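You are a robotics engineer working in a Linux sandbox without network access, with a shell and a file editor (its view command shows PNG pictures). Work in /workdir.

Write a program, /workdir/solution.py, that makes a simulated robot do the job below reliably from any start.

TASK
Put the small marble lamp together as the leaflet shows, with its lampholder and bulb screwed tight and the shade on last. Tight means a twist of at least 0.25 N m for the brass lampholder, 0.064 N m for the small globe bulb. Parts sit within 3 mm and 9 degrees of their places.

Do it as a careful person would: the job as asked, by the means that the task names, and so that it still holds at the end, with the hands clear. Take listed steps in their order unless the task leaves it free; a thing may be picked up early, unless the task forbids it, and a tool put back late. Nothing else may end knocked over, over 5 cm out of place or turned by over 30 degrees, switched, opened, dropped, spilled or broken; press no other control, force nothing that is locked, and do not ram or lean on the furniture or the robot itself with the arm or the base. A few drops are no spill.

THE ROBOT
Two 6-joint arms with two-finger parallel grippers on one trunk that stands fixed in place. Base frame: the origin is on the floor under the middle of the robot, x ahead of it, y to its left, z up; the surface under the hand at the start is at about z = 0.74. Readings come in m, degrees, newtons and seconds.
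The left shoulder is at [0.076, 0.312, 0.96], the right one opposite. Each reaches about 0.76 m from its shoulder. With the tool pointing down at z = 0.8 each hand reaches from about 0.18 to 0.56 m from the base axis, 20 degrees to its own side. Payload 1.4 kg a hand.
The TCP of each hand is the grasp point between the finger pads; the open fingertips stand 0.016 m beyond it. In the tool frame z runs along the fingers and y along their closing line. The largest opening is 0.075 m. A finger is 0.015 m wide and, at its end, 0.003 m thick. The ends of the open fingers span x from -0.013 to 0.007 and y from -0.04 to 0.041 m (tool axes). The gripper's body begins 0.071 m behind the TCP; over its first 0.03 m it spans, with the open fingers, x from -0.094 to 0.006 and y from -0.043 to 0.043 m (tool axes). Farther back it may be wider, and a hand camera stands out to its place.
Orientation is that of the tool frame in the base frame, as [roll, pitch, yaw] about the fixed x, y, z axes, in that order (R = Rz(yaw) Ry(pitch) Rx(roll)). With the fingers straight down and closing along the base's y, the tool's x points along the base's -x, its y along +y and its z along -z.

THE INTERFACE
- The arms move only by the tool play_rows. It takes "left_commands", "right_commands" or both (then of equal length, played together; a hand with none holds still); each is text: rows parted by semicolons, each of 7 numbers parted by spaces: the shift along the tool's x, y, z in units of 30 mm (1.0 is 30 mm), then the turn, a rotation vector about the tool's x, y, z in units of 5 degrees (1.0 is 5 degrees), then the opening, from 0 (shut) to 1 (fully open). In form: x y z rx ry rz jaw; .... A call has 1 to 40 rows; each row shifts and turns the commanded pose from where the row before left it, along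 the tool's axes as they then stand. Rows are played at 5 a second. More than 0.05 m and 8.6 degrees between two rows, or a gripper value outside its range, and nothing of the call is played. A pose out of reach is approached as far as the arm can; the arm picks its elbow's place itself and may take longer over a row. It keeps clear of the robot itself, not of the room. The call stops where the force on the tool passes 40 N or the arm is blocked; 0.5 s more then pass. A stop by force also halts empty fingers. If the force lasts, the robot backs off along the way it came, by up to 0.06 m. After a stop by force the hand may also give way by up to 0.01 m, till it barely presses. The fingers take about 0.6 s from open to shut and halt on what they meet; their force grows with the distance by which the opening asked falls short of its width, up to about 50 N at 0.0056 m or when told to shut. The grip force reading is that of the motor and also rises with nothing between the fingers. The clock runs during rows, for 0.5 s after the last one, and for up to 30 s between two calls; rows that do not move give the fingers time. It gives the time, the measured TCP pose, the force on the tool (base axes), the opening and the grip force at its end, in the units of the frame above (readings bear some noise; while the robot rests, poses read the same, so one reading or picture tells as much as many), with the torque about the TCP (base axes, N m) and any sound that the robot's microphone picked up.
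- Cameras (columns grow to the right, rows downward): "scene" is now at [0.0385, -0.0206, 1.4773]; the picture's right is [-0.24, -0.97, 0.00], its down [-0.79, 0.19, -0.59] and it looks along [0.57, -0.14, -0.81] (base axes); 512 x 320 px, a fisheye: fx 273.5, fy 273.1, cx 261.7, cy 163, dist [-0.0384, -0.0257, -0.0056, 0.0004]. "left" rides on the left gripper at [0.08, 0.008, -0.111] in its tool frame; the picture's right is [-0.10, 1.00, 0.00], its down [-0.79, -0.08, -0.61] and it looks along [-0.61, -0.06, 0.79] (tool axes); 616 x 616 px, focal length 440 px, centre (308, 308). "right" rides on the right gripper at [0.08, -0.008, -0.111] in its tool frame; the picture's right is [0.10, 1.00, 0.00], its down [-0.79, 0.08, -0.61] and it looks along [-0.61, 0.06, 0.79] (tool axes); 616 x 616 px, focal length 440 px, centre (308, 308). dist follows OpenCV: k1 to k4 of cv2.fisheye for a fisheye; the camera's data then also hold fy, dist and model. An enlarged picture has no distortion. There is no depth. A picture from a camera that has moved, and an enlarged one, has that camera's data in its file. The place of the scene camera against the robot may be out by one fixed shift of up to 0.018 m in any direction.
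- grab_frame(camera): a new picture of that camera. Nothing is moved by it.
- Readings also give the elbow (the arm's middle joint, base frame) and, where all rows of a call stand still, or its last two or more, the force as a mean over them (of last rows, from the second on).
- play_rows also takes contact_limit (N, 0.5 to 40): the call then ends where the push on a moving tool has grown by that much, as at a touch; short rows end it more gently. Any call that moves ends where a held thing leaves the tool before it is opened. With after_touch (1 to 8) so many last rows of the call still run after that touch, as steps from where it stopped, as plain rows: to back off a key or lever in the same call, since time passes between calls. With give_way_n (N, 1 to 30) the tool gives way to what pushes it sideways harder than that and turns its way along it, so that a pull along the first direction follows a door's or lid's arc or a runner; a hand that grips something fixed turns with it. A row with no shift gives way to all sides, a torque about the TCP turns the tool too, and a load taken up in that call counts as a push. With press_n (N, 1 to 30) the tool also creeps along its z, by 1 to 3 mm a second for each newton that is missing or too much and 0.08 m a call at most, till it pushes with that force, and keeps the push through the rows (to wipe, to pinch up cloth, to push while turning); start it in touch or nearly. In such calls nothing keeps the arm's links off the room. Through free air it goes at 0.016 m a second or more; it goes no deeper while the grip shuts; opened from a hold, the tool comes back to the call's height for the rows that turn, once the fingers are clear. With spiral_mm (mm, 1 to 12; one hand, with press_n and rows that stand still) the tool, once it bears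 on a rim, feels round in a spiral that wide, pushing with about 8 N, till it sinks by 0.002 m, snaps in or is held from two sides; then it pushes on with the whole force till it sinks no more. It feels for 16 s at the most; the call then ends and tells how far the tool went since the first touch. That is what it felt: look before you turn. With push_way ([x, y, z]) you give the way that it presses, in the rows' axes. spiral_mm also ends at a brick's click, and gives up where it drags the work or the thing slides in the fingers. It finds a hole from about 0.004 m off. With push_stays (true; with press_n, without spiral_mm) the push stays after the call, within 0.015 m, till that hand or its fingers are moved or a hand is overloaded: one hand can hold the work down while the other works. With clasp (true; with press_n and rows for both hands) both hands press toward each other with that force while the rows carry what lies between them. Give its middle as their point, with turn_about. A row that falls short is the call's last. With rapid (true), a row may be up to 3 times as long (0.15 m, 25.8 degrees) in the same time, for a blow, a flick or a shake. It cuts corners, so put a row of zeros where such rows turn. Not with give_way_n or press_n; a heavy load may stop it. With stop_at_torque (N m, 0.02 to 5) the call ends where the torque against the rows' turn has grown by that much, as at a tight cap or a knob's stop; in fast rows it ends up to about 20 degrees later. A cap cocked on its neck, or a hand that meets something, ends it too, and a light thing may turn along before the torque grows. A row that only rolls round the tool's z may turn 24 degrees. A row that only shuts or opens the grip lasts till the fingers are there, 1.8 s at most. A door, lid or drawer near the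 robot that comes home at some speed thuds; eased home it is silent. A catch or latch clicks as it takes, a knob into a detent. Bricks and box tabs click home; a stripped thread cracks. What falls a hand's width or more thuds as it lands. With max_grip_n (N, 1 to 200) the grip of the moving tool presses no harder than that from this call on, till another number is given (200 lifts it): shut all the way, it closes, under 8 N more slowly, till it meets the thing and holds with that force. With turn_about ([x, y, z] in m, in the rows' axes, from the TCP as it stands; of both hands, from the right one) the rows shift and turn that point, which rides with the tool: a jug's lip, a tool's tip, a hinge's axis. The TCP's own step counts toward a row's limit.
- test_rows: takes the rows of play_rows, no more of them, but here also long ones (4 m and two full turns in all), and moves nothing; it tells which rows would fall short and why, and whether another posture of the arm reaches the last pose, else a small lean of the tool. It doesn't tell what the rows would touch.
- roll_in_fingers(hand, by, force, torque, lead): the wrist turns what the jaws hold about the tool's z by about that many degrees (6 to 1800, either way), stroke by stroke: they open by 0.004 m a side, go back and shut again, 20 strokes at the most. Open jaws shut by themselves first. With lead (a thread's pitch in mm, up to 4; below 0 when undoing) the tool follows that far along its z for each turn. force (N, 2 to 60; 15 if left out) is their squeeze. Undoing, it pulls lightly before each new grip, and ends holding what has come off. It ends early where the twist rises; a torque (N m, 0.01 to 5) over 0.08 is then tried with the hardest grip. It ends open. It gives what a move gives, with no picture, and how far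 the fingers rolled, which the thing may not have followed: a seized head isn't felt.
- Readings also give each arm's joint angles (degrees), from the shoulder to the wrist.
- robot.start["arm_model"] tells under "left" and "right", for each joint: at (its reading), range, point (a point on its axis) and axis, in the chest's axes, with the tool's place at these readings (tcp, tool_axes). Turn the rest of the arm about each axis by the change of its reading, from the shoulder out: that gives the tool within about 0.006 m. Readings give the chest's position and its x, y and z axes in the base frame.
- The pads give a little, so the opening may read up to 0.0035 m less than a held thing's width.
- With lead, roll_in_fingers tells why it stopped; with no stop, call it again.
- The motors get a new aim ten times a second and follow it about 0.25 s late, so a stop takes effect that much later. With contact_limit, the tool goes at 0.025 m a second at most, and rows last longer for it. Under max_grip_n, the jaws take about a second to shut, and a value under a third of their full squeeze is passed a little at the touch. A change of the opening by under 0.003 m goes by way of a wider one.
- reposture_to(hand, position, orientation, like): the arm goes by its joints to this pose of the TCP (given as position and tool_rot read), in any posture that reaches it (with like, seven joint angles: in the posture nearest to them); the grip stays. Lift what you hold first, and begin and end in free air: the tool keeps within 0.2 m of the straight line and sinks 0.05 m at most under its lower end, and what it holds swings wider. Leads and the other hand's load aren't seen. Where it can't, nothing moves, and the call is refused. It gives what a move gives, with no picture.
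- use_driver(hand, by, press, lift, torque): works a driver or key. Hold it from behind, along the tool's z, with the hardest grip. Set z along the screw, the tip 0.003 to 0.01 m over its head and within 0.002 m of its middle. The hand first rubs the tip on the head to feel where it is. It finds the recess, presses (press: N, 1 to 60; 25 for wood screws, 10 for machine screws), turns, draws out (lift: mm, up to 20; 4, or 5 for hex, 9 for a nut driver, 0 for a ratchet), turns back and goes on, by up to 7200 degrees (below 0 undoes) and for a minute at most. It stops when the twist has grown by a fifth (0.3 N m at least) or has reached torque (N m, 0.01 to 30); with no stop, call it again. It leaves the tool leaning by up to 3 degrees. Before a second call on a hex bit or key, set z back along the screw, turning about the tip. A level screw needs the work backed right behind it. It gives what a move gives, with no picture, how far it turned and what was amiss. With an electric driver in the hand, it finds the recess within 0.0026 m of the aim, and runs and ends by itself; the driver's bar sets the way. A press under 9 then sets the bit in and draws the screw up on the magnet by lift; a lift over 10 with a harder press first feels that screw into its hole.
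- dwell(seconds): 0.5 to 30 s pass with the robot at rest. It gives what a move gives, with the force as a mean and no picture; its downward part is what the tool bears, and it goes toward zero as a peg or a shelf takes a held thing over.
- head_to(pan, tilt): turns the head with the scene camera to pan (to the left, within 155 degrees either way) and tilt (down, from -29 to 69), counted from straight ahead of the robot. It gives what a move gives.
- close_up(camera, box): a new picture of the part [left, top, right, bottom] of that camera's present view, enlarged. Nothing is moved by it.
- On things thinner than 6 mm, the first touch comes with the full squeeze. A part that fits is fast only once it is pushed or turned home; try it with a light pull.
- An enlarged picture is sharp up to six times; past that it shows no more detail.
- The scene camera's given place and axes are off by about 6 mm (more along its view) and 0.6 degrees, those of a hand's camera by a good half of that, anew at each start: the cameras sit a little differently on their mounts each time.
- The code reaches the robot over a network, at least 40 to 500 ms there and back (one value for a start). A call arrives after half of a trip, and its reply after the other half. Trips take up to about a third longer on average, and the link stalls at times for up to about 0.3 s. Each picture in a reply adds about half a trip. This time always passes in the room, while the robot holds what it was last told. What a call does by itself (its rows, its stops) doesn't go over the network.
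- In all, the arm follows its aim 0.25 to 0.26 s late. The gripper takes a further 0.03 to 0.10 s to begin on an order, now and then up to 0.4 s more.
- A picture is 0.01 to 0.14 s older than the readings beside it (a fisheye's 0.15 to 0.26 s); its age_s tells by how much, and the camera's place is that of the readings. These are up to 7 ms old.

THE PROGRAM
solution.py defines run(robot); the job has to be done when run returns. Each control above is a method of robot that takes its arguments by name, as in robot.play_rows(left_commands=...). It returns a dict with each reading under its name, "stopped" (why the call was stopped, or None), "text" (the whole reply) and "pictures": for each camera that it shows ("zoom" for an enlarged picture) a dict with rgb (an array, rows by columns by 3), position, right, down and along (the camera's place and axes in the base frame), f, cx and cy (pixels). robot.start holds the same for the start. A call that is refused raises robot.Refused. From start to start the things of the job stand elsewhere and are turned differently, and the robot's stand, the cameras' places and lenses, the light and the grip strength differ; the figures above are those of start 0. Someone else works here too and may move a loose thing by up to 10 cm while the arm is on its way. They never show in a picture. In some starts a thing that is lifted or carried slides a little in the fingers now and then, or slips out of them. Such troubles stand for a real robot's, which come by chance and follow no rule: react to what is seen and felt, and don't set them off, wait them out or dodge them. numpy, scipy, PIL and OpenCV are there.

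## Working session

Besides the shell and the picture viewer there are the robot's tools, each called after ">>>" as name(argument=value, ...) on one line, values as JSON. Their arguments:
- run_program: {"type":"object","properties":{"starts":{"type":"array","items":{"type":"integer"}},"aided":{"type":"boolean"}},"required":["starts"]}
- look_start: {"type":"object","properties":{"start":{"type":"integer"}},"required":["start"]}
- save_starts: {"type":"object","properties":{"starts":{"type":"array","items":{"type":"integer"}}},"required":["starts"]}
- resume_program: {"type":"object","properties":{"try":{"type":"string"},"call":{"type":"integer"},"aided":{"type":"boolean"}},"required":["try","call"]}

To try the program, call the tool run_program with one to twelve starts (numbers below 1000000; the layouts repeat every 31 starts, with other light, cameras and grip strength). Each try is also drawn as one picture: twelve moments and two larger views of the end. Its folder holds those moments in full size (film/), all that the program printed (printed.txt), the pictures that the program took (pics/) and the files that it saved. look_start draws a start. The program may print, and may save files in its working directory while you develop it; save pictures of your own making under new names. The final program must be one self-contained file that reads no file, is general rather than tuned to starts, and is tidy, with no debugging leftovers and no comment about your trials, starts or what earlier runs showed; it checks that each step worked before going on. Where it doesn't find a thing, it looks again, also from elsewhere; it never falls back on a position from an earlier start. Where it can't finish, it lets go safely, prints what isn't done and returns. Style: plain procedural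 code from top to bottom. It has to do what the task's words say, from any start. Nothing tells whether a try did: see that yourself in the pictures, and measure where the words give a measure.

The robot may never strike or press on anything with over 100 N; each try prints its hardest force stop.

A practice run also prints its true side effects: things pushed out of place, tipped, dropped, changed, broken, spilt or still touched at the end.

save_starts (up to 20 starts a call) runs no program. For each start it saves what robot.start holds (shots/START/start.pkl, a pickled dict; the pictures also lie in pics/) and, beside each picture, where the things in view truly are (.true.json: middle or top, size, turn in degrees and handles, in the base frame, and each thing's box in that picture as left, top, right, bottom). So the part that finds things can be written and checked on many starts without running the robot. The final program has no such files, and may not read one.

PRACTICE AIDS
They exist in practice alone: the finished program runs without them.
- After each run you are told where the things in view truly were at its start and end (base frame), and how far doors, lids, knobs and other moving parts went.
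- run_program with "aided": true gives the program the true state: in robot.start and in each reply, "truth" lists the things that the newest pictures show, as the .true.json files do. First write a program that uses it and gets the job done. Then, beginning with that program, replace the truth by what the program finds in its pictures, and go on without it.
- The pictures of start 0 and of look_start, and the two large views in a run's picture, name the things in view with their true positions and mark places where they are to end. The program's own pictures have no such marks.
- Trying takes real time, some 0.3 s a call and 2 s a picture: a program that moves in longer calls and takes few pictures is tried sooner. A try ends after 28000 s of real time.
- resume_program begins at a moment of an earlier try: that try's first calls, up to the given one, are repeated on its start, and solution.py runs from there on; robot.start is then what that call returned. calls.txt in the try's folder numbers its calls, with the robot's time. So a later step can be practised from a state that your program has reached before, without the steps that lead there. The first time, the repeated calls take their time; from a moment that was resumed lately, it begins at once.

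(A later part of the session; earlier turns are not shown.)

```bash
cd /workdir; cat src/40_arm.py; cat src/70_plan.py
```

```text
# ---------------------------------------------------------------- the arm's geometry

JOINT_LOW = np.array([-148, -88, 2, -88, -88, -118]) * DEG
JOINT_HIGH = np.array([148, 118, 175, 88, 88, 118]) * DEG


def joints_for(hand, T):
    """Joint angles for tool poses, the points (base, shoulder, elbow, wrist, hand's root) and the joints' axes."""
    p, x, z = T[..., :3, 3], T[..., :3, 0], T[..., :3, 2]
    base = np.array([0.06, 0.3 * SIDE[hand], 0.96]) + 0 * p
    root = p - 0.044 * x - 0.1663 * z
    out = unit((root - base) * [1, 1, 0])
    side = np.cross(UP, out)
    swing = (z * side).sum(-1)
    link = unit(z - swing[..., None] * side)
    wrist, shoulder = root - 0.074 * link, base + 0.02 * out
    ahead, above = ((wrist - shoulder) * out).sum(-1), (wrist - shoulder)[..., 2]
    span, upper, fore = np.hypot(ahead, above), 0.264, np.hypot(0.245, 0.06)
    at_shoulder = np.arccos(np.clip((upper ** 2 + span ** 2 - fore ** 2) / (2 * upper * span), -1, 1))
    at_elbow = np.arccos(np.clip((span ** 2 - upper ** 2 - fore ** 2) / (2 * upper * fore), -1, 1))
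    lean, bend = np.arctan2(ahead, above) - at_shoulder, at_elbow + np.arctan2(0.06, 0.245)
    pitch = wrap(np.arctan2((link * out).sum(-1), link[..., 2]) - lean - bend)
    hinge = np.cross(link, side)
    roll = np.arctan2((np.cross(-hinge, x) * z).sum(-1), -(hinge * x).sum(-1))
    elbow = shoulder + upper * (np.sin(lean)[..., None] * out + np.cos(lean)[..., None] * UP)
    angles = [np.arctan2(out[..., 1], out[..., 0]), lean, bend, pitch, np.arcsin(swing.clip(-1, 1)), roll]
    points, axes = [base, shoulder, elbow, wrist, root, root], [UP + 0 * p, side, side, side, hinge, z]
    return np.stack(angles, -1), np.stack(points, -2), np.stack(axes, -2)


def joint_room(arm, T):
    """How far the nearest joint reads from its end, or the elbow from being stretched out.

    When the hand is swung far to the side, the joints next to that one turn fast and need more room.
    """
    angles, points, _ = joints_for(arm["name"], T)
    margins = np.minimum(angles + arm["misread"] - JOINT_LOW, JOINT_HIGH - angles - arm["misread"])
    margins[..., 3::2] *= np.minimum(2 * np.cos(angles[..., 4:5]), 1)
    span = np.linalg.norm(points[..., 3, :] - points[..., 1, :], axis=-1)
    return np.minimum(margins.min(-1), (0.508 - span) / (2.2 * MM) * DEG)


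def within_range(hand, T):
    """The pose, turned on its spot as far as it takes to keep the joints off their ends."""
    for _ in range(4):
        angles, _, axes = joints_for(hand, T)
        T = pose(T[:3, 3], rot((angles.clip(JOINT_LOW + DEG, JOINT_HIGH - DEG) - angles) @ axes) @ T[:3, :3])
    return T


def finger_shape(side):
    levels = [(17, -7, 4), (-14, -31, 10), (-38, -44, 20), (-71, -94, 28)]
    return [solid([(x, side * y, z) for z, far, thick in pair for x in (far, 7) for y in (-0.3, thick)])
            for pair in zip(levels, levels[1:])]


def finger_lines(side):
    """A finger's outline as the hand's own camera sees it."""
    return [wire(*[(6, side * y, z) for y, z in ((0.5, 16), (2, 16), (3, 13.7), (8.6, -14), (18.7, -38))]),
            wire((-5.5, 0, 15.2), (-13, 0, 7.5), (-27, 0, -11), (-40, 0, -35))]


FINGERS = [finger_shape(1), finger_shape(-1)]
FINGER_LINES = [finger_lines(1), finger_lines(-1)]
PALM = [box((-94, 6), (-50, 50), (-100, -56)), box((-76, -12), (-32, 32), (-200, -100))]
STICK = [box((-12, 78), (-12, 12), (-126, -112)), box((74, 102), (-20, 20), (-135, -107))]
LINKS = [[square((70, -35), (70, 300))],
         [solid([(x, y, z) for z, top in ((-35, -90), (285, -35)) for x in (top, 35) for y in (-35, 35)])],
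         [square((70, -35), (70, 110)), box((-85, -30), (-32, 32), (42, 106))]]
TRUNK = {"shape": [box((-200, 162), (-433, 433), (830, 860))], "T": np.eye(4)}
TRUNK_CORNER = TRUNK["shape"][0]["points"].max(0)
CAMERA = np.array([0.08, 0, -0.111])


def fingers_at(T, opening, shapes=FINGERS):
    return [{"shape": shape, "T": T @ pose([0, side * opening / 2, 0])} for shape, side in zip(shapes, (1, -1))]


def hand_bodies(T, opening):
    return [{"shape": PALM, "T": T}] + fingers_at(T, opening)


def arm_bodies(hand, T, opening):
    _, points, axes = joints_for(hand, T)
    ways = unit(points[2:5] - points[1:4])
    links = [{"shape": shape, "T": pose(p, np.c_[np.cross(axes[1], z), axes[1], z])}
             for shape, p, z in zip(LINKS, points[1:4], ways)]
    return hand_bodies(T, opening) + [{"shape": STICK, "T": T}] + links


def hand_balls(opening):
    """Balls (x, y, z, radius) that fill the hand, in the tool's frame."""
    rows = [(14, -5, 2, 3), (5, -13, 2.7, 4), (-6, -20, 3.6, 4), (-18, -27, 5, 4),
            (-32, -32, 8, 3), (-48, -58, 11, 3), (-64, -84, 12, 5)]
    fingers = [(x, side * (opening / MM / 2 + r), z, r)
               for side in (1, -1) for z, far, r, count in rows for x in np.linspace(6 - r, far, count)]
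    palm = [(x, y, -80, 18) for x in (-10, -44, -78) for y in (-36, -12, 12, 36)]
    body = [(-44, 0, z, 40) for z in (-110, -140, -170)]
    camera = [(x, 0, -119, 10) for x in (10, 30, 50, 70)] + [*product((81, 95), (-13, 13), (-128, -114), [10])]
    return np.array(fingers + palm + body + camera) * MM


def clearance(centres, radii, bodies):
    """For each set of balls, the least gap to the bodies; gaps over 5 cm aren't told apart."""
    gaps = np.full(centres.shape[:-1], 0.05) + radii
    for body in bodies:
        local = apply(inv(body["T"]), centres)
        for piece in body["shape"]:
            if piece["hides"]:
                near = ((local - piece["middle"]) ** 2).sum(-1) < (piece["radius"] + gaps) ** 2
                planes = piece["planes"]
                gaps[near] = np.minimum(gaps[near], (local[near] @ planes[:, :3].T + planes[:, 3]).max(-1))
    return (gaps - radii).min(-1)


def room(arm, poses, balls, bodies):
    """The arm's gap to the bodies, the table and the robot itself (also as it reads) at each pose."""
    poses = np.asarray(poses)
    _, points, axes = joints_for(arm["name"], poses)
    links = [points[:, k] + share * (points[:, k + 1] - points[:, k]) for k, share in
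             ((1, 0.7), (2, 0), (2, 0.25), (2, 0.5), (2, 0.75), (3, 0), (3, 0.5))] + [points[:, 4] + 0.055 * axes[:, 4]]
    centres = np.concatenate([poses[:, None, :3, 3] + balls[:, :3] @ poses[:, :3, :3].transpose(0, 2, 1),
                              np.stack(links, 1)], 1)
    radii = np.r_[balls[:, 3], np.full(len(links), 0.045)]
    bulky = radii > 0.009
    table = (centres[:, bulky, 2] - radii[bulky]).min(1) - TABLE
    turn, shift = arm["misread"] @ axes, arm["misread"] @ np.cross(points, axes)
    as_read = centres + np.cross(turn[:, None], centres) + shift[:, None]
    beyond = (np.array([centres, as_read]) - TRUNK_CORNER).clip(0)
    trunk = (np.hypot(beyond[..., 0], beyond[..., 2]) - radii).min((0, 2)) - 3 * MM
    camera = poses[:, :3, 3] + poses[:, :3, :3] @ CAMERA
    upper_arm = points[:, 1:2] + np.linspace(-0.4, 1, 15)[:, None] * (points[:, 2:3] - points[:, 1:2])
    own = np.linalg.norm(upper_arm - camera[:, None], axis=2).min(1) - 0.075
    gap = np.min([clearance(centres, radii, bodies), table, trunk], axis=0)
    return np.where(own > 0, gap, -1.0)


def screened(tools, targets, bodies):
    """The share of a thing at each target that the trunk and the bodies hide from a hand's camera at these poses."""
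    cameras = tools[..., :3, 3] + tools[..., :3, :3] @ CAMERA
    return np.mean([hidden(cameras.reshape(-1, 3), targets.reshape(-1, 3) + [x, y, 0], bodies + [TRUNK])
                    for x, y in product((-0.015, 0, 0.015), repeat=2)], axis=0).reshape(cameras.shape[:-1])


def jacobian(hand, T, about):
    _, points, axes = joints_for(hand, T)
    return np.vstack([np.cross(axes, about - points).T, axes.T])


def error_model(hand, T, load, about):
    """The twist about a point that each unknown error of the arm gives to its camera.

    The errors are: joint offsets, joint scales, joint sag under weight, the place of the whole arm,
    a remainder that holds only near the present pose and, last, the camera's place on the hand.
    """
    def shifted(point, axes=np.eye(3)):
        return np.block([[axes, np.cross(axes.T, about - point).T], [np.zeros((3, 3)), axes]])

    angles, points, axes = joints_for(hand, T)
    J = jacobian(hand, T, about)
    weights = [(15, points[1:3].mean(0)), (10, points[2:4].mean(0)), (4.5, points[3:5].mean(0)), (4, points[4]),
               (7, apply(T, [-0.042, 0, -0.085])), (load, T[:3, 3])]
    torques = [sum(np.cross(at - points[j], -UP * weight) @ axes[j] for weight, at in weights[j - 1:])
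               for j in range(1, 5)]
    return np.hstack([J, J * (angles - [0, 0.4, 1.8, 0.6, 0, 0]), J[:, 1:5] * torques, shifted(points[0]),
                      shifted(T[:3, 3]), shifted(apply(T, CAMERA), T[:3, :3])])


ERROR_SPREAD = np.r_[[2.2 * DEG] * 6, [0.6 * DEG] * 6, np.array([0.1, 0.1, 0.6, 1]) * DEG,
                     np.array([8, 8, 6]) * MM, np.array([0.4, 0.4, 0.8]) * DEG,
                     [1.2 * MM] * 3, [0.3 * DEG] * 3, [4 * MM] * 3, [0.45 * DEG] * 3]
NEARBY, MOUNT = slice(-12, -6), slice(-6, None)


# ---------------------------------------------------------------- choosing grasps

NOTCH = 15 * DEG
RELAY_COST = 12


def like_turns(kind):
    """The turns about its axis that leave the part the same."""
    return np.arange(0, 360, PARTS[kind]["alike"]) * DEG


def like_turn(kind, T):
    """The one of those turns that is nearest to the pose's."""
    return yaw_of(T) - wrap(yaw_of(T), PARTS[kind]["alike"] * DEG)


def like_poses(part):
    """The part's pose and, for a slab on its edge, the one with its other face as the top."""
    flipped = twisted(part["T"], np.r_[0, 0, 0, part["T"][:3, 0] * np.pi], middle_of(part))
    return [part["T"], flipped] if part["kind"] in SLABS and lean_of(part["T"]) > 60 * DEG else [part["T"]]


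def spun(poses, turns):
    return np.array([upright([0, 0, 0], turn) for turn in turns])[:, None] @ poses


def holds_for(kind, T):
    """The ways to hold a part in this pose, each with its cost and the room to leave between the open fingers.

    A skew hold takes a square part by two corners, or else turns it on its spot so that its sides come within reach.
    For a band on the tray, the fingers reach down beside the ridge, or else come down on the ridge's ends.
    """
    hold = min((hold for hold in HOLDS if hold["kind"] == kind), key=lambda hold: abs(hold["tilt"] * DEG - lean_of(T)))
    skews = np.array([0, 15, -15, 30, -30, 45] if PARTS[kind]["alike"] == 90 and not hold["tilt"] else [0]) * DEG
    holds = [dict(hold, skew=skew, width=hold["width"] * (np.cos(skew) + abs(np.sin(skew))), spare=22,
                  cost=6 * abs(skew)) for skew in skews]
    if kind == "band" and not hold["tilt"] and abs(T[2, 3] - TABLE - RIDGE) < 4 * MM:
        on_ridge = dict(holds[0], spare=8 if lean_of(T) < 5 * DEG else 22, cost=2)
        return [on_ridge] + [dict(hold, spot=hold["spot"] - 4 * UP) for hold in holds]
    return holds


def grasps_for(hold):
    """Tool poses in the part's frame, by like turn and by way of gripping."""
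    pad, spot, (least, most) = np.array(hold["pad"]) * MM, np.array(hold["spot"]) * MM, hold["slants"]
    ways = [pose(spot * [1, side, 1] - R @ pad, R) for side in ((1, -1) if spot[1] else (1,))
            for R in (tool_axes(0, slant * DEG) for slant in range(least, most + 1, 5))]
    if hold["kind"] == "shade":
        ways = [upright([0, 0, 0], k * NOTCH) @ way for k in range(8) for way in ways]
    return spun(ways, like_turns(hold["kind"]) + hold["skew"])


def open_width(hold):
    return min((hold["width"] + hold["spare"]) * MM, FULL_OPENING)


def strain(arm, hold, tools, heights, bodies):
    """How awkward it is for the arm to go through these heights above each tool pose; infinite if it can't."""
    balls = np.unique(np.r_[hand_balls(open_width(hold)), hand_balls(hold["width"] * MM)], axis=0)
    poses = (np.array([pose(UP * height) for height in heights])[:, None, None] @ tools).reshape(-1, 4, 4)
    joints, bulky = joint_room(arm, poses), balls[:, 3] > 0.009
    cost = np.full(len(poses), np.inf)
    able = (joints > 3 * DEG) & (np.abs(poses[:, 2, 1]) < 0.55) & (poses[:, 2, 2] < -0.1)
    if able.any():
        gap, fingers = (room(arm, poses[able], some, bodies) for some in (balls[bulky], balls[~bulky]))
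        cramp = 3 * (1 - gap / 0.025).clip(0) ** 2 + 20 * (1 - gap / (6 * MM)).clip(0)
        cramp += 3 * (fingers < 2 * MM) + 25 * (fingers < 0)
        bend = 6 * (1 - joints[able] / (15 * DEG)).clip(0) ** 2 + 20 * poses[able, 2, 1] ** 2
        cost[able] = np.where(np.minimum(gap, fingers + 2 * MM) > 0, cramp + bend, np.inf)
    return cost.reshape(len(heights), *tools.shape[:2]).max(0)


def picking_cost(w, arm, part, hold, tools):
    bodies = things_but(w, part, w["lamp"] if on_lamp(w, part) else None)
    cost = strain(arm, hold, tools, np.linspace(0, hold["hover"] * MM, 3), bodies)
    able = np.isfinite(cost)
    pads = tools[able, :3] @ np.r_[np.array(hold["pad"]) * MM, 1]
    for height in (0, hold["hover"] * MM):
        cost[able] += 15 * screened(raised(tools[able], height), pads, bodies)
    return cost


def drop_of(step, grasps):
    """How far above its seat the part must be let go, for the rod not to meet the palm."""
    tip = ((ROD_TOP - SEAT[step]) * UP - grasps[..., :3, 3]) * grasps[..., :3, 2]
    return ((tip.sum(-1) + 0.056) / np.minimum(grasps[..., 2, 2], -0.01)).clip(0)


def placing_cost(w, arm, part, hold, grasps):
    step = w["done"]
    seat, bodies = raised(w["lamp"]["T"], SEAT[step]), things_but(w, part, w["lamp"])
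    tools = seat @ grasps
    cost = strain(arm, hold, tools, np.linspace(0, ENTRY[step] - SEAT[step] + 0.025, 4), bodies)
    if part["kind"] in THREADS:
        cost += strain(arm, hold, seat @ upright([0, 0, 0], -2 * NOTCH) @ grasps, [0], bodies)
    drop, slant = drop_of(step, grasps) / MM, np.arctan2(-tools[..., 2, 0], -tools[..., 2, 2]) / DEG
    hidden_from_head = tools[..., 1, 1] ** 2
    cost += drop / 8 + ((slant - 40) / 35) ** 2 + 1.5 * hidden_from_head
    return np.where((drop > 15) | (slant < -12) | (slant > 78) | (hold["skew"] != 0), np.inf, cost)


def best_grasp(w, part, T):
    """The cheapest way to take the part from this pose: cost, arm, hold and grasp.

    A grasp with which the part can't go on the lamp costs more, as it must be put down and taken anew.
    So does one that is like those which have failed on this part.
    """
    choices = []
    for hold, arm in product(holds_for(part["kind"], T), [w[hand] for hand in HANDS]):
        if hold["skew"] and any(choice[0] < RELAY_COST + 2 for choice in choices):
            break
        grasps = grasps_for(hold)
        tools, relay = T @ grasps, RELAY_COST + 8 * (grasps[0, :, 2, 2] + 0.85) ** 2
        failed = sum(np.abs(tools - tool).max((2, 3)) < 0.2 for hand, tool in w["tried"] if hand == arm["name"])
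        cost = picking_cost(w, arm, part, hold, tools) + hold["cost"] + failed ** 2
        cost += np.minimum(placing_cost(w, arm, part, hold, grasps).min(0), relay)
        choices.append((cost.min(), arm, hold, grasps[np.unravel_index(cost.argmin(), cost.shape)]))
    return min(choices, key=lambda entry: entry[0])


def best_yaw(w, arm):
    """How to turn the held part on the lamp; None if the arm can't put it there as it is held."""
    turns = like_turns(arm["held"]["kind"])
    cost = placing_cost(w, arm, arm["held"], arm["hold"], spun([inv(arm["grip"])], turns))[:, 0]
    return turns[cost.argmin()] if cost.min() < RELAY_COST + 2 else None


def best_spot(w, arm):
    """A free place on the table for the held part, and a way to rest there, from which it is easy to take on."""
    part, grasp, choices = arm["held"], inv(arm["grip"]), []
    places = np.array([place for place in table_grid(0.04)[3:11, 7:-6].reshape(-1, 3) if place[0] > w["brink"]])
    gaps = clearance(places[:, None] + UP * [[0.01], [0.06]], np.full(2, 0.75 * width_of(part)), things_but(w, part))
    frames = np.array([[upright(place, yaw) for yaw in np.arange(24) * NOTCH] for place in places])
    tilts = [hold["tilt"] for hold in HOLDS if hold["kind"] == part["kind"] and hold["tilt"] <= arm["hold"]["tilt"]]
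    for tilt, flip in ((tilt, flip) for tilt in tilts for flip in ((0, np.pi) if tilt % 180 else (0,))):
        spots = frames @ resting(part["shape"], tilt) @ upright([0, 0, 0], flip - like_turn(part["kind"], grasp))
        cost = picking_cost(w, arm, part, arm["hold"], spots @ grasp)
        cost += np.where(gaps > 0.015, 2 - 40 * gaps, np.inf)[:, None] + tilt / 10
        for i, j in np.random.default_rng(len(w["troubles"])).permutation(np.argwhere(cost < cost.min() + 1.5))[:30]:
            choices.append((cost[i, j] + best_grasp(w, part, spots[i, j])[0] + abs(places[i, 1]), spots[i, j]))
    if not choices:
        raise RuntimeError(f"there is no free place for the {part['kind']}")
    return min(choices, key=lambda entry: entry[0])[1]


def best_stroke(w, arm, yaw):
    """The first and the last yaw of a clockwise stroke that takes in the held part's present one."""
    part, yaws = arm["held"], yaw + np.arange(6, -7, -1) * NOTCH
    tools = raised(w["lamp"]["T"], SEAT[w["done"]]) @ spun([inv(arm["grip"])], yaws)
    cost = strain(arm, arm["hold"], tools, [0, 0.01], things_but(w, part, w["lamp"]))[:, 0].clip(0, 9)
    _, first, last = min((cost[a:b + 1].max() + 0.6 * (a - b) - 0.01 * a, yaws[a], yaws[b])
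                         for a in range(7) for b in range(max(a + 2, 6), a + 7))
    return first, last
```

View /workdir/runs/056_start52/o0343_survey.jpg

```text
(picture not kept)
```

```bash
cd /workdir; ls tools | tr '\n' ' '; echo; ls runs | awk -F_ '{print $1}' | uniq -c | tail -25 | tr '\n' ' '; echo; ls runs/*/state_*trouble*.pkl | wc -l; ls runs/0[45]*/state_*trouble*.pkl | awk -F/ '{print $2}' | uniq -c | tr '\n' ' '; grep -l "survey_pics" tools/*.py
```

```text
build.sh calib.py calib2.py dry.py e.py e1.py e2.py e60.py e61.py ed.py f.sh fing.py fing2.py held.py kin0.py lg.sh mont.py off.py pic.py r50.sh rubs.py selfc.py shapefit.py sm.sh surv.py synth.py t1.py t10.py t11.py t12.py t13.py t14.py t15.py t16.py t17.py t18.py t19.py t2.py t20.py t21.py t22.py t23.py t24.py t3.py t30.py t31.py t32.py t33.py t34.py t35.py t36.py t37.py t38.py t39.py t4.py t40.py t41.py t42.py t43.py t44.py t45.py t46.py t47.py t48.py t49.py t5.py t50.py t51.py t52.py t53.py t54.py t55.py t56.py t57.py t58.py t59.py t6.py t60.py t7.py t8.py t9.py ws.py ws2.py 
      1 032       6 033       1 034       1 035       1 036       4 037       6 038       6 039      12 040      12 041      12 042      12 043      12 044       1 045       1 046      12 047      12 048      12 049      12 050       2 051       1 052      12 053      12 054      12 055      12 056 
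436
      4 040_start70       7 040_start71       1 040_start74       8 040_start76       8 040_start77       1 041_start101       1 041_start102       7 041_start103       7 041_start106      13 041_start77       3 041_start93       1 041_start97       1 042_start104       1 042_start108       1 042_start124       1 042_start126       1 042_start128       2 042_start134       1 042_start137       1 043_start125       1 043_start130       2 043_start131       1 043_start135       1 043_start136       1 043_start139       1 043_start155      14 044_start156       1 044_start158       1 044_start163       1 044_start166      13 044_start168       1 044_start169       1 046_start156      12 047_start187       5 047_start188       5 047_start189       1 047_start190      11 047_start191       1 047_start192       2 047_start193       6 047_start194       1 047_start195       5 047_start196       9 047_start197       3 048_start187       9 048_start188       5 048_start189       8 048_start190       2 048_start191       1 048_start192       7 048_start193       7 048_start196       8 048_start197       7 048_start198       1 050_start200       1 050_start201       1 050_start230       1 050_start26       1 050_start27      12 050_start28       2 052_start28       2 053_start254       1 053_start59       1 053_start88       1 053_start90       7 055_start16       3 055_start18       1 055_start279       3 055_start49       1 055_start55       1 056_start16       1 056_start310       1 056_start324       2 056_start325      12 056_start52       1 056_start54       2 056_start80       2 056_start87 tools/off.py
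tools/t13.py
tools/t14.py
tools/t18.py
tools/t45.py
tools/t47.py
```

```bash
cd /workdir/tools; cat t45.py; echo ------; cat t47.py; echo -----; cat ed.py; sed -n 1,203p ../src/30_vision.py
```

```text
exec(open('off.py').read())
import re
for d in sorted(glob.glob('../runs/03[179]_start*')+glob.glob('../runs/040_start*')):
    run=os.path.basename(d)
    try: fs=survey_pics(run)[0]
    except Exception: continue
    w=state(run,'*_0')
    m=re.search(r'look \w+ foot True.*TRUE \[(.*?)\]',open(d+'/log.txt').read())
    off=(middle_of(w['lamp'])-eval(m[1]))*[1,0,0]
    view=mosaic([make_view(loadpic(f),pose(-off)@w['scene']) for f in fs[1:7]])
    xs=np.arange(0.120,0.205,0.002)
    pts=np.array([[(x,y,0.86) for y in np.linspace(-0.1,0.1,41)] for x in xs])
    px=project(view,pts)
    tone=sample(view['tone'],px)
    step=np.median(np.linalg.norm(tone[2:]-tone[:-2],axis=2),axis=1)
    print(run[:3],run[-2:],f'{off[0]/MM:4.0f}',int(px[21,20,1]),''.join(f'{s:3.0f}' for s in step))
print(' '*14,''.join(f'{x/MM%100:3.0f}' for x in xs[1:-1]))
------
exec(open('t14.py').read().split("if __name__")[0])
import io,contextlib
FB=find_bands
def find_bands(w,view,colours):
    out=[]
    for tray in things_of(w,'tray'):
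        for k,y in enumerate((-0.07,0,0.07)):
            band = {"kind": "band", "shape": SHAPES["band"], "T": tray["T"] @ pose([0, y, RIDGE])}
            others=[t for t in w['things'] if t['kind']!='band']
            lay_on(view, band, others, [-2 * DEG, 0, 2 * DEG], 0.004)
            out.append(f"c{coloured(view, band, [], colours):.2f} b{support(view, band, [])[0]:.2f} r{support(view,dict(tray,shape=tray['shape'][k+1:k+2]),[])[0]:.2f}")
    print(RUN,' | '.join(out),file=sys.stderr); raise KeyError
for d in sorted(glob.glob('../runs/04[34]_start*'))[int(sys.argv[1])::2]:
    run=os.path.basename(d); n=len(survey_pics(run))
    for k in sorted({0,n-1}):
        RUN=(run,k)
        try: replay(run,k)
        except (KeyError,RuntimeError) as e:
            if isinstance(e,RuntimeError): print(RUN,e)
-----
def sub(f,*pairs):
    f='/workdir/src/'+f;s=open(f).read()
    for a,b in zip(pairs[::2],pairs[1::2]):
        assert s.count(a)==1,(f,s.count(a),a)
        s=s.replace(a,b)
    open(f,'w').write(s)
def func(f,name,new):
    import re
    f='/workdir/src/'+f;s=open(f).read()
    m=re.search(r'^def '+name+r'\(.*?(?=^\S|\Z)',s,re.S|re.M) if 0 else re.search(r'^def '+name+r'\(.*\n(?:(?:[ \t].*)?\n)*',s,re.M)
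    assert m,name
    s=s[:m.start()]+(new.strip('\n')+'\n\n\n' if new else '')+s[m.end():]
    open(f,'w').write(s.rstrip('\n')+'\n')


# ---------------------------------------------------------------- fitting shapes to pictures

def camera_pose(picture):
    axes = np.array([picture["right"], picture["down"], picture["along"]]).T
    return pose(picture["position"], Rotation.from_matrix(axes).as_matrix())


def make_view(picture, correction):
    rgb = np.asarray(picture["rgb"], np.float32)
    mix = np.array([[0.33, 0.34, 0.33], [1.0, -1.0, 0.0], [0.5, 0.5, -1.0]], np.float32)
    read = camera_pose(picture)
    return {"rgb": rgb, "read": read, "T": correction @ read, "f": picture["f"], "arms": [],
            "c": np.array([picture["cx"], picture["cy"]]) - 0.5,
            "tone": cv2.GaussianBlur(rgb @ mix.T, (0, 0), 0.8), "level": cv2.blur(rgb.mean(2), (21, 21)) + 25}


def project(view, points):
    local = apply(inv(view["T"]), points)
    return view["c"] + view["f"] * local[..., :2] / np.maximum(local[..., 2:], 1e-3)


def sample(image, pixels):
    pixels = pixels.astype(np.float32)
    return cv2.remap(image, pixels[..., 0], pixels[..., 1], cv2.INTER_LINEAR, borderMode=cv2.BORDER_REPLICATE)


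def in_picture(view, pixels, border=3):
    return ((pixels > border) & (pixels < np.array(view["rgb"].shape[1::-1]) - border)).all(-1)


def hidden(eye, points, bodies):
    """Which of the points lie behind a piece of one of the bodies."""
    out = np.zeros(len(points), bool)
    for body in bodies:
        back = inv(body["T"])
        start = apply(back, points)
        way = apply(back, eye) - start
        along = unit(way)
        for piece in body["shape"]:
            if not piece["hides"]:
                continue
            off = piece["middle"] - start
            near = np.flatnonzero(~out & ((off ** 2).sum(1) - (off * along).sum(1) ** 2 < piece["radius"] ** 2))
            if not len(near):
                continue
            height = start[near] @ piece["planes"][:, :3].T + piece["planes"][:, 3] + 0.15 * MM
            rate = way[near] @ piece["planes"][:, :3].T + 1e-12
            cut = -height / rate
            out[near] = np.where(rate < 0, cut, 0).max(1).clip(0) < np.where(rate > 0, cut, 1).min(1).clip(None, 1)
    return out


def behind_arms(view, points):
    return hidden(np.zeros(3), apply(inv(view["T"]), points), view["arms"])


def outline(view, body, bodies, spacing=5.0):
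    """Points on the body's visible edges, about spacing pixels apart, and the edges' directions."""
    edges = np.concatenate([piece["edges"] for piece in body["shape"]])
    eye = view["T"][:3, 3]
    sight = unit(apply(inv(body["T"]), eye) - edges[:, 0])
    first, second = (sight * edges[:, 2]).sum(1), (sight * edges[:, 3]).sum(1)
    crease = ((edges[:, 2] * edges[:, 3]).sum(1) < 0.8) & (np.minimum(first, second) > 0.05)
    edges = edges[(first * second < 0) | crease]
    a, b = apply(body["T"], edges[:, 0]), apply(body["T"], edges[:, 1])
    length = np.linalg.norm(project(view, a) - project(view, b), axis=1).clip(1e-6, 3000)
    ends = np.cumsum(length)
    marks = np.arange(spacing / 2, length.sum(), spacing)
    k = np.searchsorted(ends, marks).clip(0, len(ends) - 1)
    points = b[k] + (a[k] - b[k]) * ((ends[k] - marks) / length[k])[:, None]
    keep = in_picture(view, project(view, points))
    keep[keep] = ~behind_arms(view, points[keep])
    keep[keep] = ~hidden(eye, points[keep], [body] + [other for other in bodies if other is not body])
    return points[keep], unit(b - a)[k][keep]


def edge_pixels(view, points, ways):
    pixels = project(view, points)
    along = unit(project(view, points + ways * 1e-4) - pixels)
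    return pixels, along, along[:, ::-1] * [1, -1]


def edge_offsets(view, pixels, along, across, reach):
    """For each model edge point: how far off the likeliest picture edge lies, and how clear it is (0 to 1)."""
    steps = np.arange(-int(2 * reach) - 3, int(2 * reach) + 4)
    line = pixels[:, None] + steps[None, :, None] * across[:, None]
    strips = [sample(view["tone"], line + s * along[:, None]) for s in (-2, 0, 2)]
    mean = sum(strips) / 3
    slope = np.linalg.norm(mean[:, 2:] - mean[:, :-2], axis=2) / 2
    askew = np.linalg.norm(strips[2] - strips[0], axis=2)[:, 2:-2] / 4
    before, here, after = slope[:, :-2], slope[:, 1:-1], slope[:, 2:]
    strength = here / sample(view["level"], line[:, 2:-2])
    clear = strength ** 2 / (strength ** 2 + 0.03 ** 2) * (here >= before) * (here > after) * (askew < 0.5 * here)
    best = (clear * strength ** 0.3 * np.exp(-0.5 * (steps[2:-2] / reach) ** 2)).argmax(1)
    at = np.arange(len(pixels)), best
    fine = 0.5 * (after[at] - before[at]) / np.maximum(2 * here[at] - before[at] - after[at], 1e-6)
    return steps[2:-2][best] + fine.clip(-0.5, 0.5), clear[at]


def edge_field(tone, level, blur):
    """Edge strength as a two-channel picture: cosine and sine of twice the edge's angle."""
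    gx, gy = (cv2.Sobel(tone, cv2.CV_32F, *order) / (8 * level[..., None]) for order in ((1, 0), (0, 1)))
    xx, yy, xy = (gx * gx).sum(2), (gy * gy).sum(2), (gx * gy).sum(2)
    scale = cv2.dilate(xx + yy, np.ones((5, 5), np.uint8)) + 0.03 ** 2
    return cv2.GaussianBlur(np.dstack([(xx - yy) / scale, 2 * xy / scale]), (0, 0), blur)


def best_shift(view, points, ways, reach):
    """The shift in the picture, up to reach pixels, that lays the model's edges best on the picture's."""
    reach = int(min(reach, 200) / 2) + 1
    if "field" not in view:
        view["field"] = np.pad(edge_field(view["tone"], view["level"], 2.0)[::2, ::2], ((102, 102), (102, 102), (0, 0)))
    pixels, _, across = edge_pixels(view, points, ways)
    score = np.zeros((2 * reach + 1, 2 * reach + 1), np.float32)
    for (u, v), (nx, ny) in zip(np.round(pixels / 2).astype(int) + 102, across.tolist()):
        window = view["field"][v - reach:v + reach + 1, u - reach:u + reach + 1]
        score += window[..., 0] * (nx * nx - ny * ny) + window[..., 1] * (2 * nx * ny)
    far = np.linspace(-1, 1, 2 * reach + 1) ** 2
    score *= 1 - 0.12 * (far[:, None] + far)
    v, u = np.unravel_index(score.argmax(), score.shape)
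    return score[v, u] / (len(points) + 5), 2.0 * np.array([u - reach, v - reach])


def firmness(shift, turn, axes=np.eye(3)):
    """Information matrix of a twist known to within these spreads (mm, degrees) along the given axes."""
    spread = np.r_[np.broadcast_to(shift, 3) * MM, np.broadcast_to(turn, 3) * DEG]
    both = np.kron(np.eye(2), axes)
    return both @ np.diag(spread ** -2.0) @ both.T


def support(view, body, bodies):
    """The share of the body's visible outline that the picture bears out, and the number of points on it."""
    points, ways = outline(view, body, bodies)
    if len(points) < 5:
        return 0.0, 0
    slack = max(1.3, 0.5 * MM * view["f"] / np.linalg.norm(points.mean(0) - view["T"][:3, 3]))
    offset, clear = edge_offsets(view, *edge_pixels(view, points, ways), slack)
    return float(np.mean(np.minimum(2 * clear, 1) * (np.abs(offset) < slack))), len(points)


def adjust(views, bodies, screens, ties, about, reaches=(6, 4, 3, 2, 1.5)):
    """Move cameras and bodies till the bodies' edges lie on the pictures' edges.

    Each tie (thing, anchor, start, information) lets a camera or body move, and draws it toward its
    start pose, which rides with the anchor if there is one. Screens only hide what lies behind them.
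    Returns the covariance of the tied things' twists.
    """
    slot = {id(tie[0]): slice(6 * k, 6 * k + 6) for k, tie in enumerate(ties)}
    size = 6 * len(ties)
    prior = np.zeros((size, size))
    for thing, anchor, _, information in ties:
        rows = np.eye(size)[slot[id(thing)]] - (0 if anchor is None else np.eye(size)[slot[id(anchor)]])
        prior += rows.T @ information @ rows
    for reach in reaches:
        rows, offsets, weights, slacks = [np.zeros((0, size))], [[]], [[]], [[]]
        for view in views:
            for body in bodies:
                points, ways = outline(view, body, bodies + screens)
                if not len(points):
                    continue
                pixels, along, across = edge_pixels(view, points, ways)
                local = apply(inv(view["T"]), points)
                scale = view["f"] / local[:, 2]
                slack = np.maximum(1, 0.25 * MM * scale)
                offset, clear = edge_offsets(view, pixels, along, across, max(reach, 1.5 * slack.mean()))
                push = np.c_[across, -(across * local[:, :2]).sum(1) / local[:, 2]] @ view["T"][:3, :3].T
                push = np.c_[push, np.cross(points - about, push)] * scale[:, None]
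                row = np.zeros((len(points), size))
                for thing, sign in ((body, 1), (view, -1)):
                    if id(thing) in slot:
                        row[:, slot[id(thing)]] = sign * push
                rows.append(row)
                offsets.append(offset)
                weights.append(clear / (1.5 * slack) ** 2)
                slacks.append(slack)
        J, offset, weight, slack = (np.concatenate(part) for part in (rows, offsets, weights, slacks))
        moved = np.concatenate([twist_between(start, thing["T"], about) for thing, _, start, _ in ties])
        step = np.zeros(size)
        for width in (1.0, 0.7, 0.5, 0.4, 0.4):
            w = weight / (1 + ((offset - J @ step) / (width * np.maximum(reach, 2 * slack))) ** 2) ** 2
            normal = prior + (J.T * w) @ J
            step = np.linalg.solve(normal, J.T @ (w * offset) - prior @ moved)
        for thing, _, _, _ in ties:
            thing["T"] = twisted(thing["T"], step[slot[id(thing)]], about)
    return np.linalg.inv(normal)


def swing_camera(view, bodies, screens, angle):
    """Coarsely turn the camera, by up to this angle, so that the bodies show where the picture has them."""
    start, tries = view["T"], []
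    for roll in np.arange(-int(angle / (2 * DEG)), int(angle / (2 * DEG)) + 1) * 2 * DEG:
        view["T"] = start @ upright([0, 0, 0], roll)
        points, ways = (np.concatenate(part) for part in zip(*[outline(view, b, bodies + screens, 8) for b in bodies]))
        if len(points):
            score, shift = best_shift(view, points, ways, angle * view["f"])
            tries.append((score * (1 - 0.1 * (roll / angle) ** 2), view["T"], project(view, points).mean(0), shift))
    view["T"] = start
    if tries:
        _, T, middle, shift = max(tries, key=lambda entry: entry[0])
        was, now = (unit(np.r_[pixel - view["c"], view["f"]]) for pixel in (middle, middle + shift))
        view["T"] = T @ pose(R=rot(np.cross(now, was)))
```

```bash
cd /workdir/tools; cat t14.py; echo ----; cat t18.py | head -40; grep -n "lean .* 0.00 " ../runs/0[45]*/log.txt | grep -v -E "foot|leaflet" | awk -F'[:/]' '{print $3}' | uniq -c | tr '\n' ' '
```

```text
exec(open('off.py').read())
import time; ims=[]
def replay(run,k,w=None):
    fs=survey_pics(run)[k]; it=iter(fs+[fs[-1]]*3)
    class R:
        def close_up(s,**k): return {'pictures':{'zoom':loadpic(next(it))}}
        def grab_frame(s,**k): return {'pictures':{'scene':loadpic(next(it))}}
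    if w is None:
        w=state(run,'*_0'); w.update(things=[],scene=np.eye(4),tried=[],lamp={'shape':SHAPES['foot']})
        for h in HANDS: w[h].update(calibrated=False,read=pose([0.17,0.56*SIDE[h],0.98],tool_axes(50*DEG*SIDE[h],20*DEG)))
    w['robot']=R(); w['troubles']=[]
    global table_view
    TV=globals().setdefault('TV0',table_view)
    def table_view(w): w['tv']=TV(w); return w['tv']
    t=time.time();survey(w)
    print(run,f'{time.time()-t:.0f}s',len(w['things']),' '.join(f"{t['kind'][:3]}{t.get('likeness',0):.2f}" for t in w['things'] if t['kind']!='band'))
    return w
if __name__=='__main__' and len(sys.argv)>1:
    for d in sorted(glob.glob(f'../runs/{sys.argv[1]}_start*')):
        w=replay(os.path.basename(d),0); ims.append(cv2.resize(draw(w["tv"],w["things"]),None,fx=.4,fy=.4,interpolation=cv2.INTER_AREA))
    ims+=[ims[0]*0]*(-len(ims)%3); cv2.imwrite("../v/a.png",np.vstack([np.hstack(ims[i:i+3]) for i in range(0,len(ims),3)]))
----
exec(open('off.py').read())
import time,re
ims=[]
def tv(run,k,w):
    it=iter(survey_pics(run)[k])
    class R:
        def close_up(s,**k): return {'pictures':{'zoom':loadpic(next(it))}}
        def grab_frame(s,**k): return {'pictures':{'scene':loadpic(next(it))}}
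    w['robot']=R()
    for h in HANDS: w[h].update(held=None,misread=np.zeros(6),read=pose([0.17,0.56*SIDE[h],0.98],tool_axes(50*DEG*SIDE[h],20*DEG)))
    return table_view(w)
def case(r,call,st,step):
    run=f'037_start{r}';calls=[int(m) for m in re.findall(r'\[(\d+)\] survey cpu',open(f'../runs/{run}/log.txt').read())]
    w=state(run,st); w['done']=step
    view=tv(run,calls.index(call),w); colours=colour_masks(view)
    w['things']=[t for t in w['things'] if t['kind']!=ORDER[step] and in_place(view,t,w['things'],colours)]
    return w,view,colours
if __name__=='__main__':
  for r,call,st,step in ((13,351,'355',0),(13,276,'355',2),(13,429,'438',8),(15,130,'134',8),(4,142,'146',0),(9,127,'136',8),
     (9,13,'136',8),(9,13,'136',0),(9,13,'136',6),(4,13,'146',0),(15,13,'134',8),(15,13,'134',7)):
    w,view,colours=case(r,call,st,step)
    n=len(w['things']);t=time.time(); seen=[]
    S=support
    def support(v,b,o):
        out=S(v,b,o); seen.append((b,out)); return out
    find_on_lamp(w,view,colours); support=S
    p,s=seen[-1]
    print(r,call,ORDER[step],len(w['things'])-n,f'{time.time()-t:.1f}s',s,round(coloured(view,p,[],colours),2),(apply(inv(w['lamp']['T']),middle_of(p))/MM).round(),round(lean_of(p['T'])/DEG))
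    u,v=project(view,w['lamp']['T'][:3,3]).astype(int); ims.append(draw(view,[p],w['things'])[v-200:v+100,u-150:u+150])
  cv2.imwrite('../v/a.png',np.vstack([np.hstack(ims[:6]),np.hstack(ims[6:])]))
      3 040_start63       3 040_start65       3 040_start66       3 040_start67       3 040_start68      11 040_start70      24 040_start71       3 040_start73       3 040_start74       3 040_start75       3 040_start76       3 040_start77       3 041_start100       3 041_start101       5 041_start102      11 041_start103      23 041_start106       3 041_start76       4 041_start77       3 041_start93       3 041_start95       3 041_start96       6 041_start97       3 041_start98       4 042_start104       3 042_start105       3 042_start107       3 042_start108       6 042_start124       3 042_start126       3 042_start127       4 042_start128       4 042_start134       3 042_start137       3 042_start94       3 042_start99       4 043_start125       3 043_start129       4 043_start130       6 043_start131       3 043_start132       3 043_start133       5 043_start135       4 043_start136       3 043_start138       5 043_start139       6 043_start155       3 043_start157       4 044_start156       3 044_start158       3 044_start159       3 044_start160       3 044_start161       3 044_start162       3 044_start163       3 044_start164       3 044_start165       4 044_start166       5 044_start168       5 044_start169      11 047_start186      26 047_start187      33 047_start188      19 047_start189      17 047_start190      23 047_start191      10 047_start192      11 047_start193      26 047_start194      25 047_start195      16 047_start196      14 047_start197      25 048_start186      33 048_start187      27 048_start188      15 048_start189      22 048_start190      17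 048_start191      19 048_start192      19 048_start193      47 048_start194      33 048_start196      24 048_start197      13 048_start198       3 050_start199       3 050_start200       5 050_start201       3 050_start225       3 050_start226       3 050_start228       5 050_start230       3 050_start26       5 050_start27      14 050_start28       3 050_start29       3 050_start30      25 051_start28      19 051_start29       1 052_start28       3 053_start250       3 053_start252       5 053_start254       3 053_start259       3 053_start262       3 053_start263       4 053_start59       3 053_start88       3 053_start89       4 053_start90       3 053_start91       3 053_start92      11 055_start16       6 055_start18       3 055_start19       3 055_start24       5 055_start279       3 055_start48       3 055_start49       3 055_start50       3 055_start51       3 055_start53       4 055_start55       3 055_start56       3 056_start119       6 056_start16       3 056_start18       5 056_start310       3 056_start324       3 056_start325       3 056_start47      14 056_start52       3 056_start54       6 056_start80       3 056_start86       5 056_start87 
```

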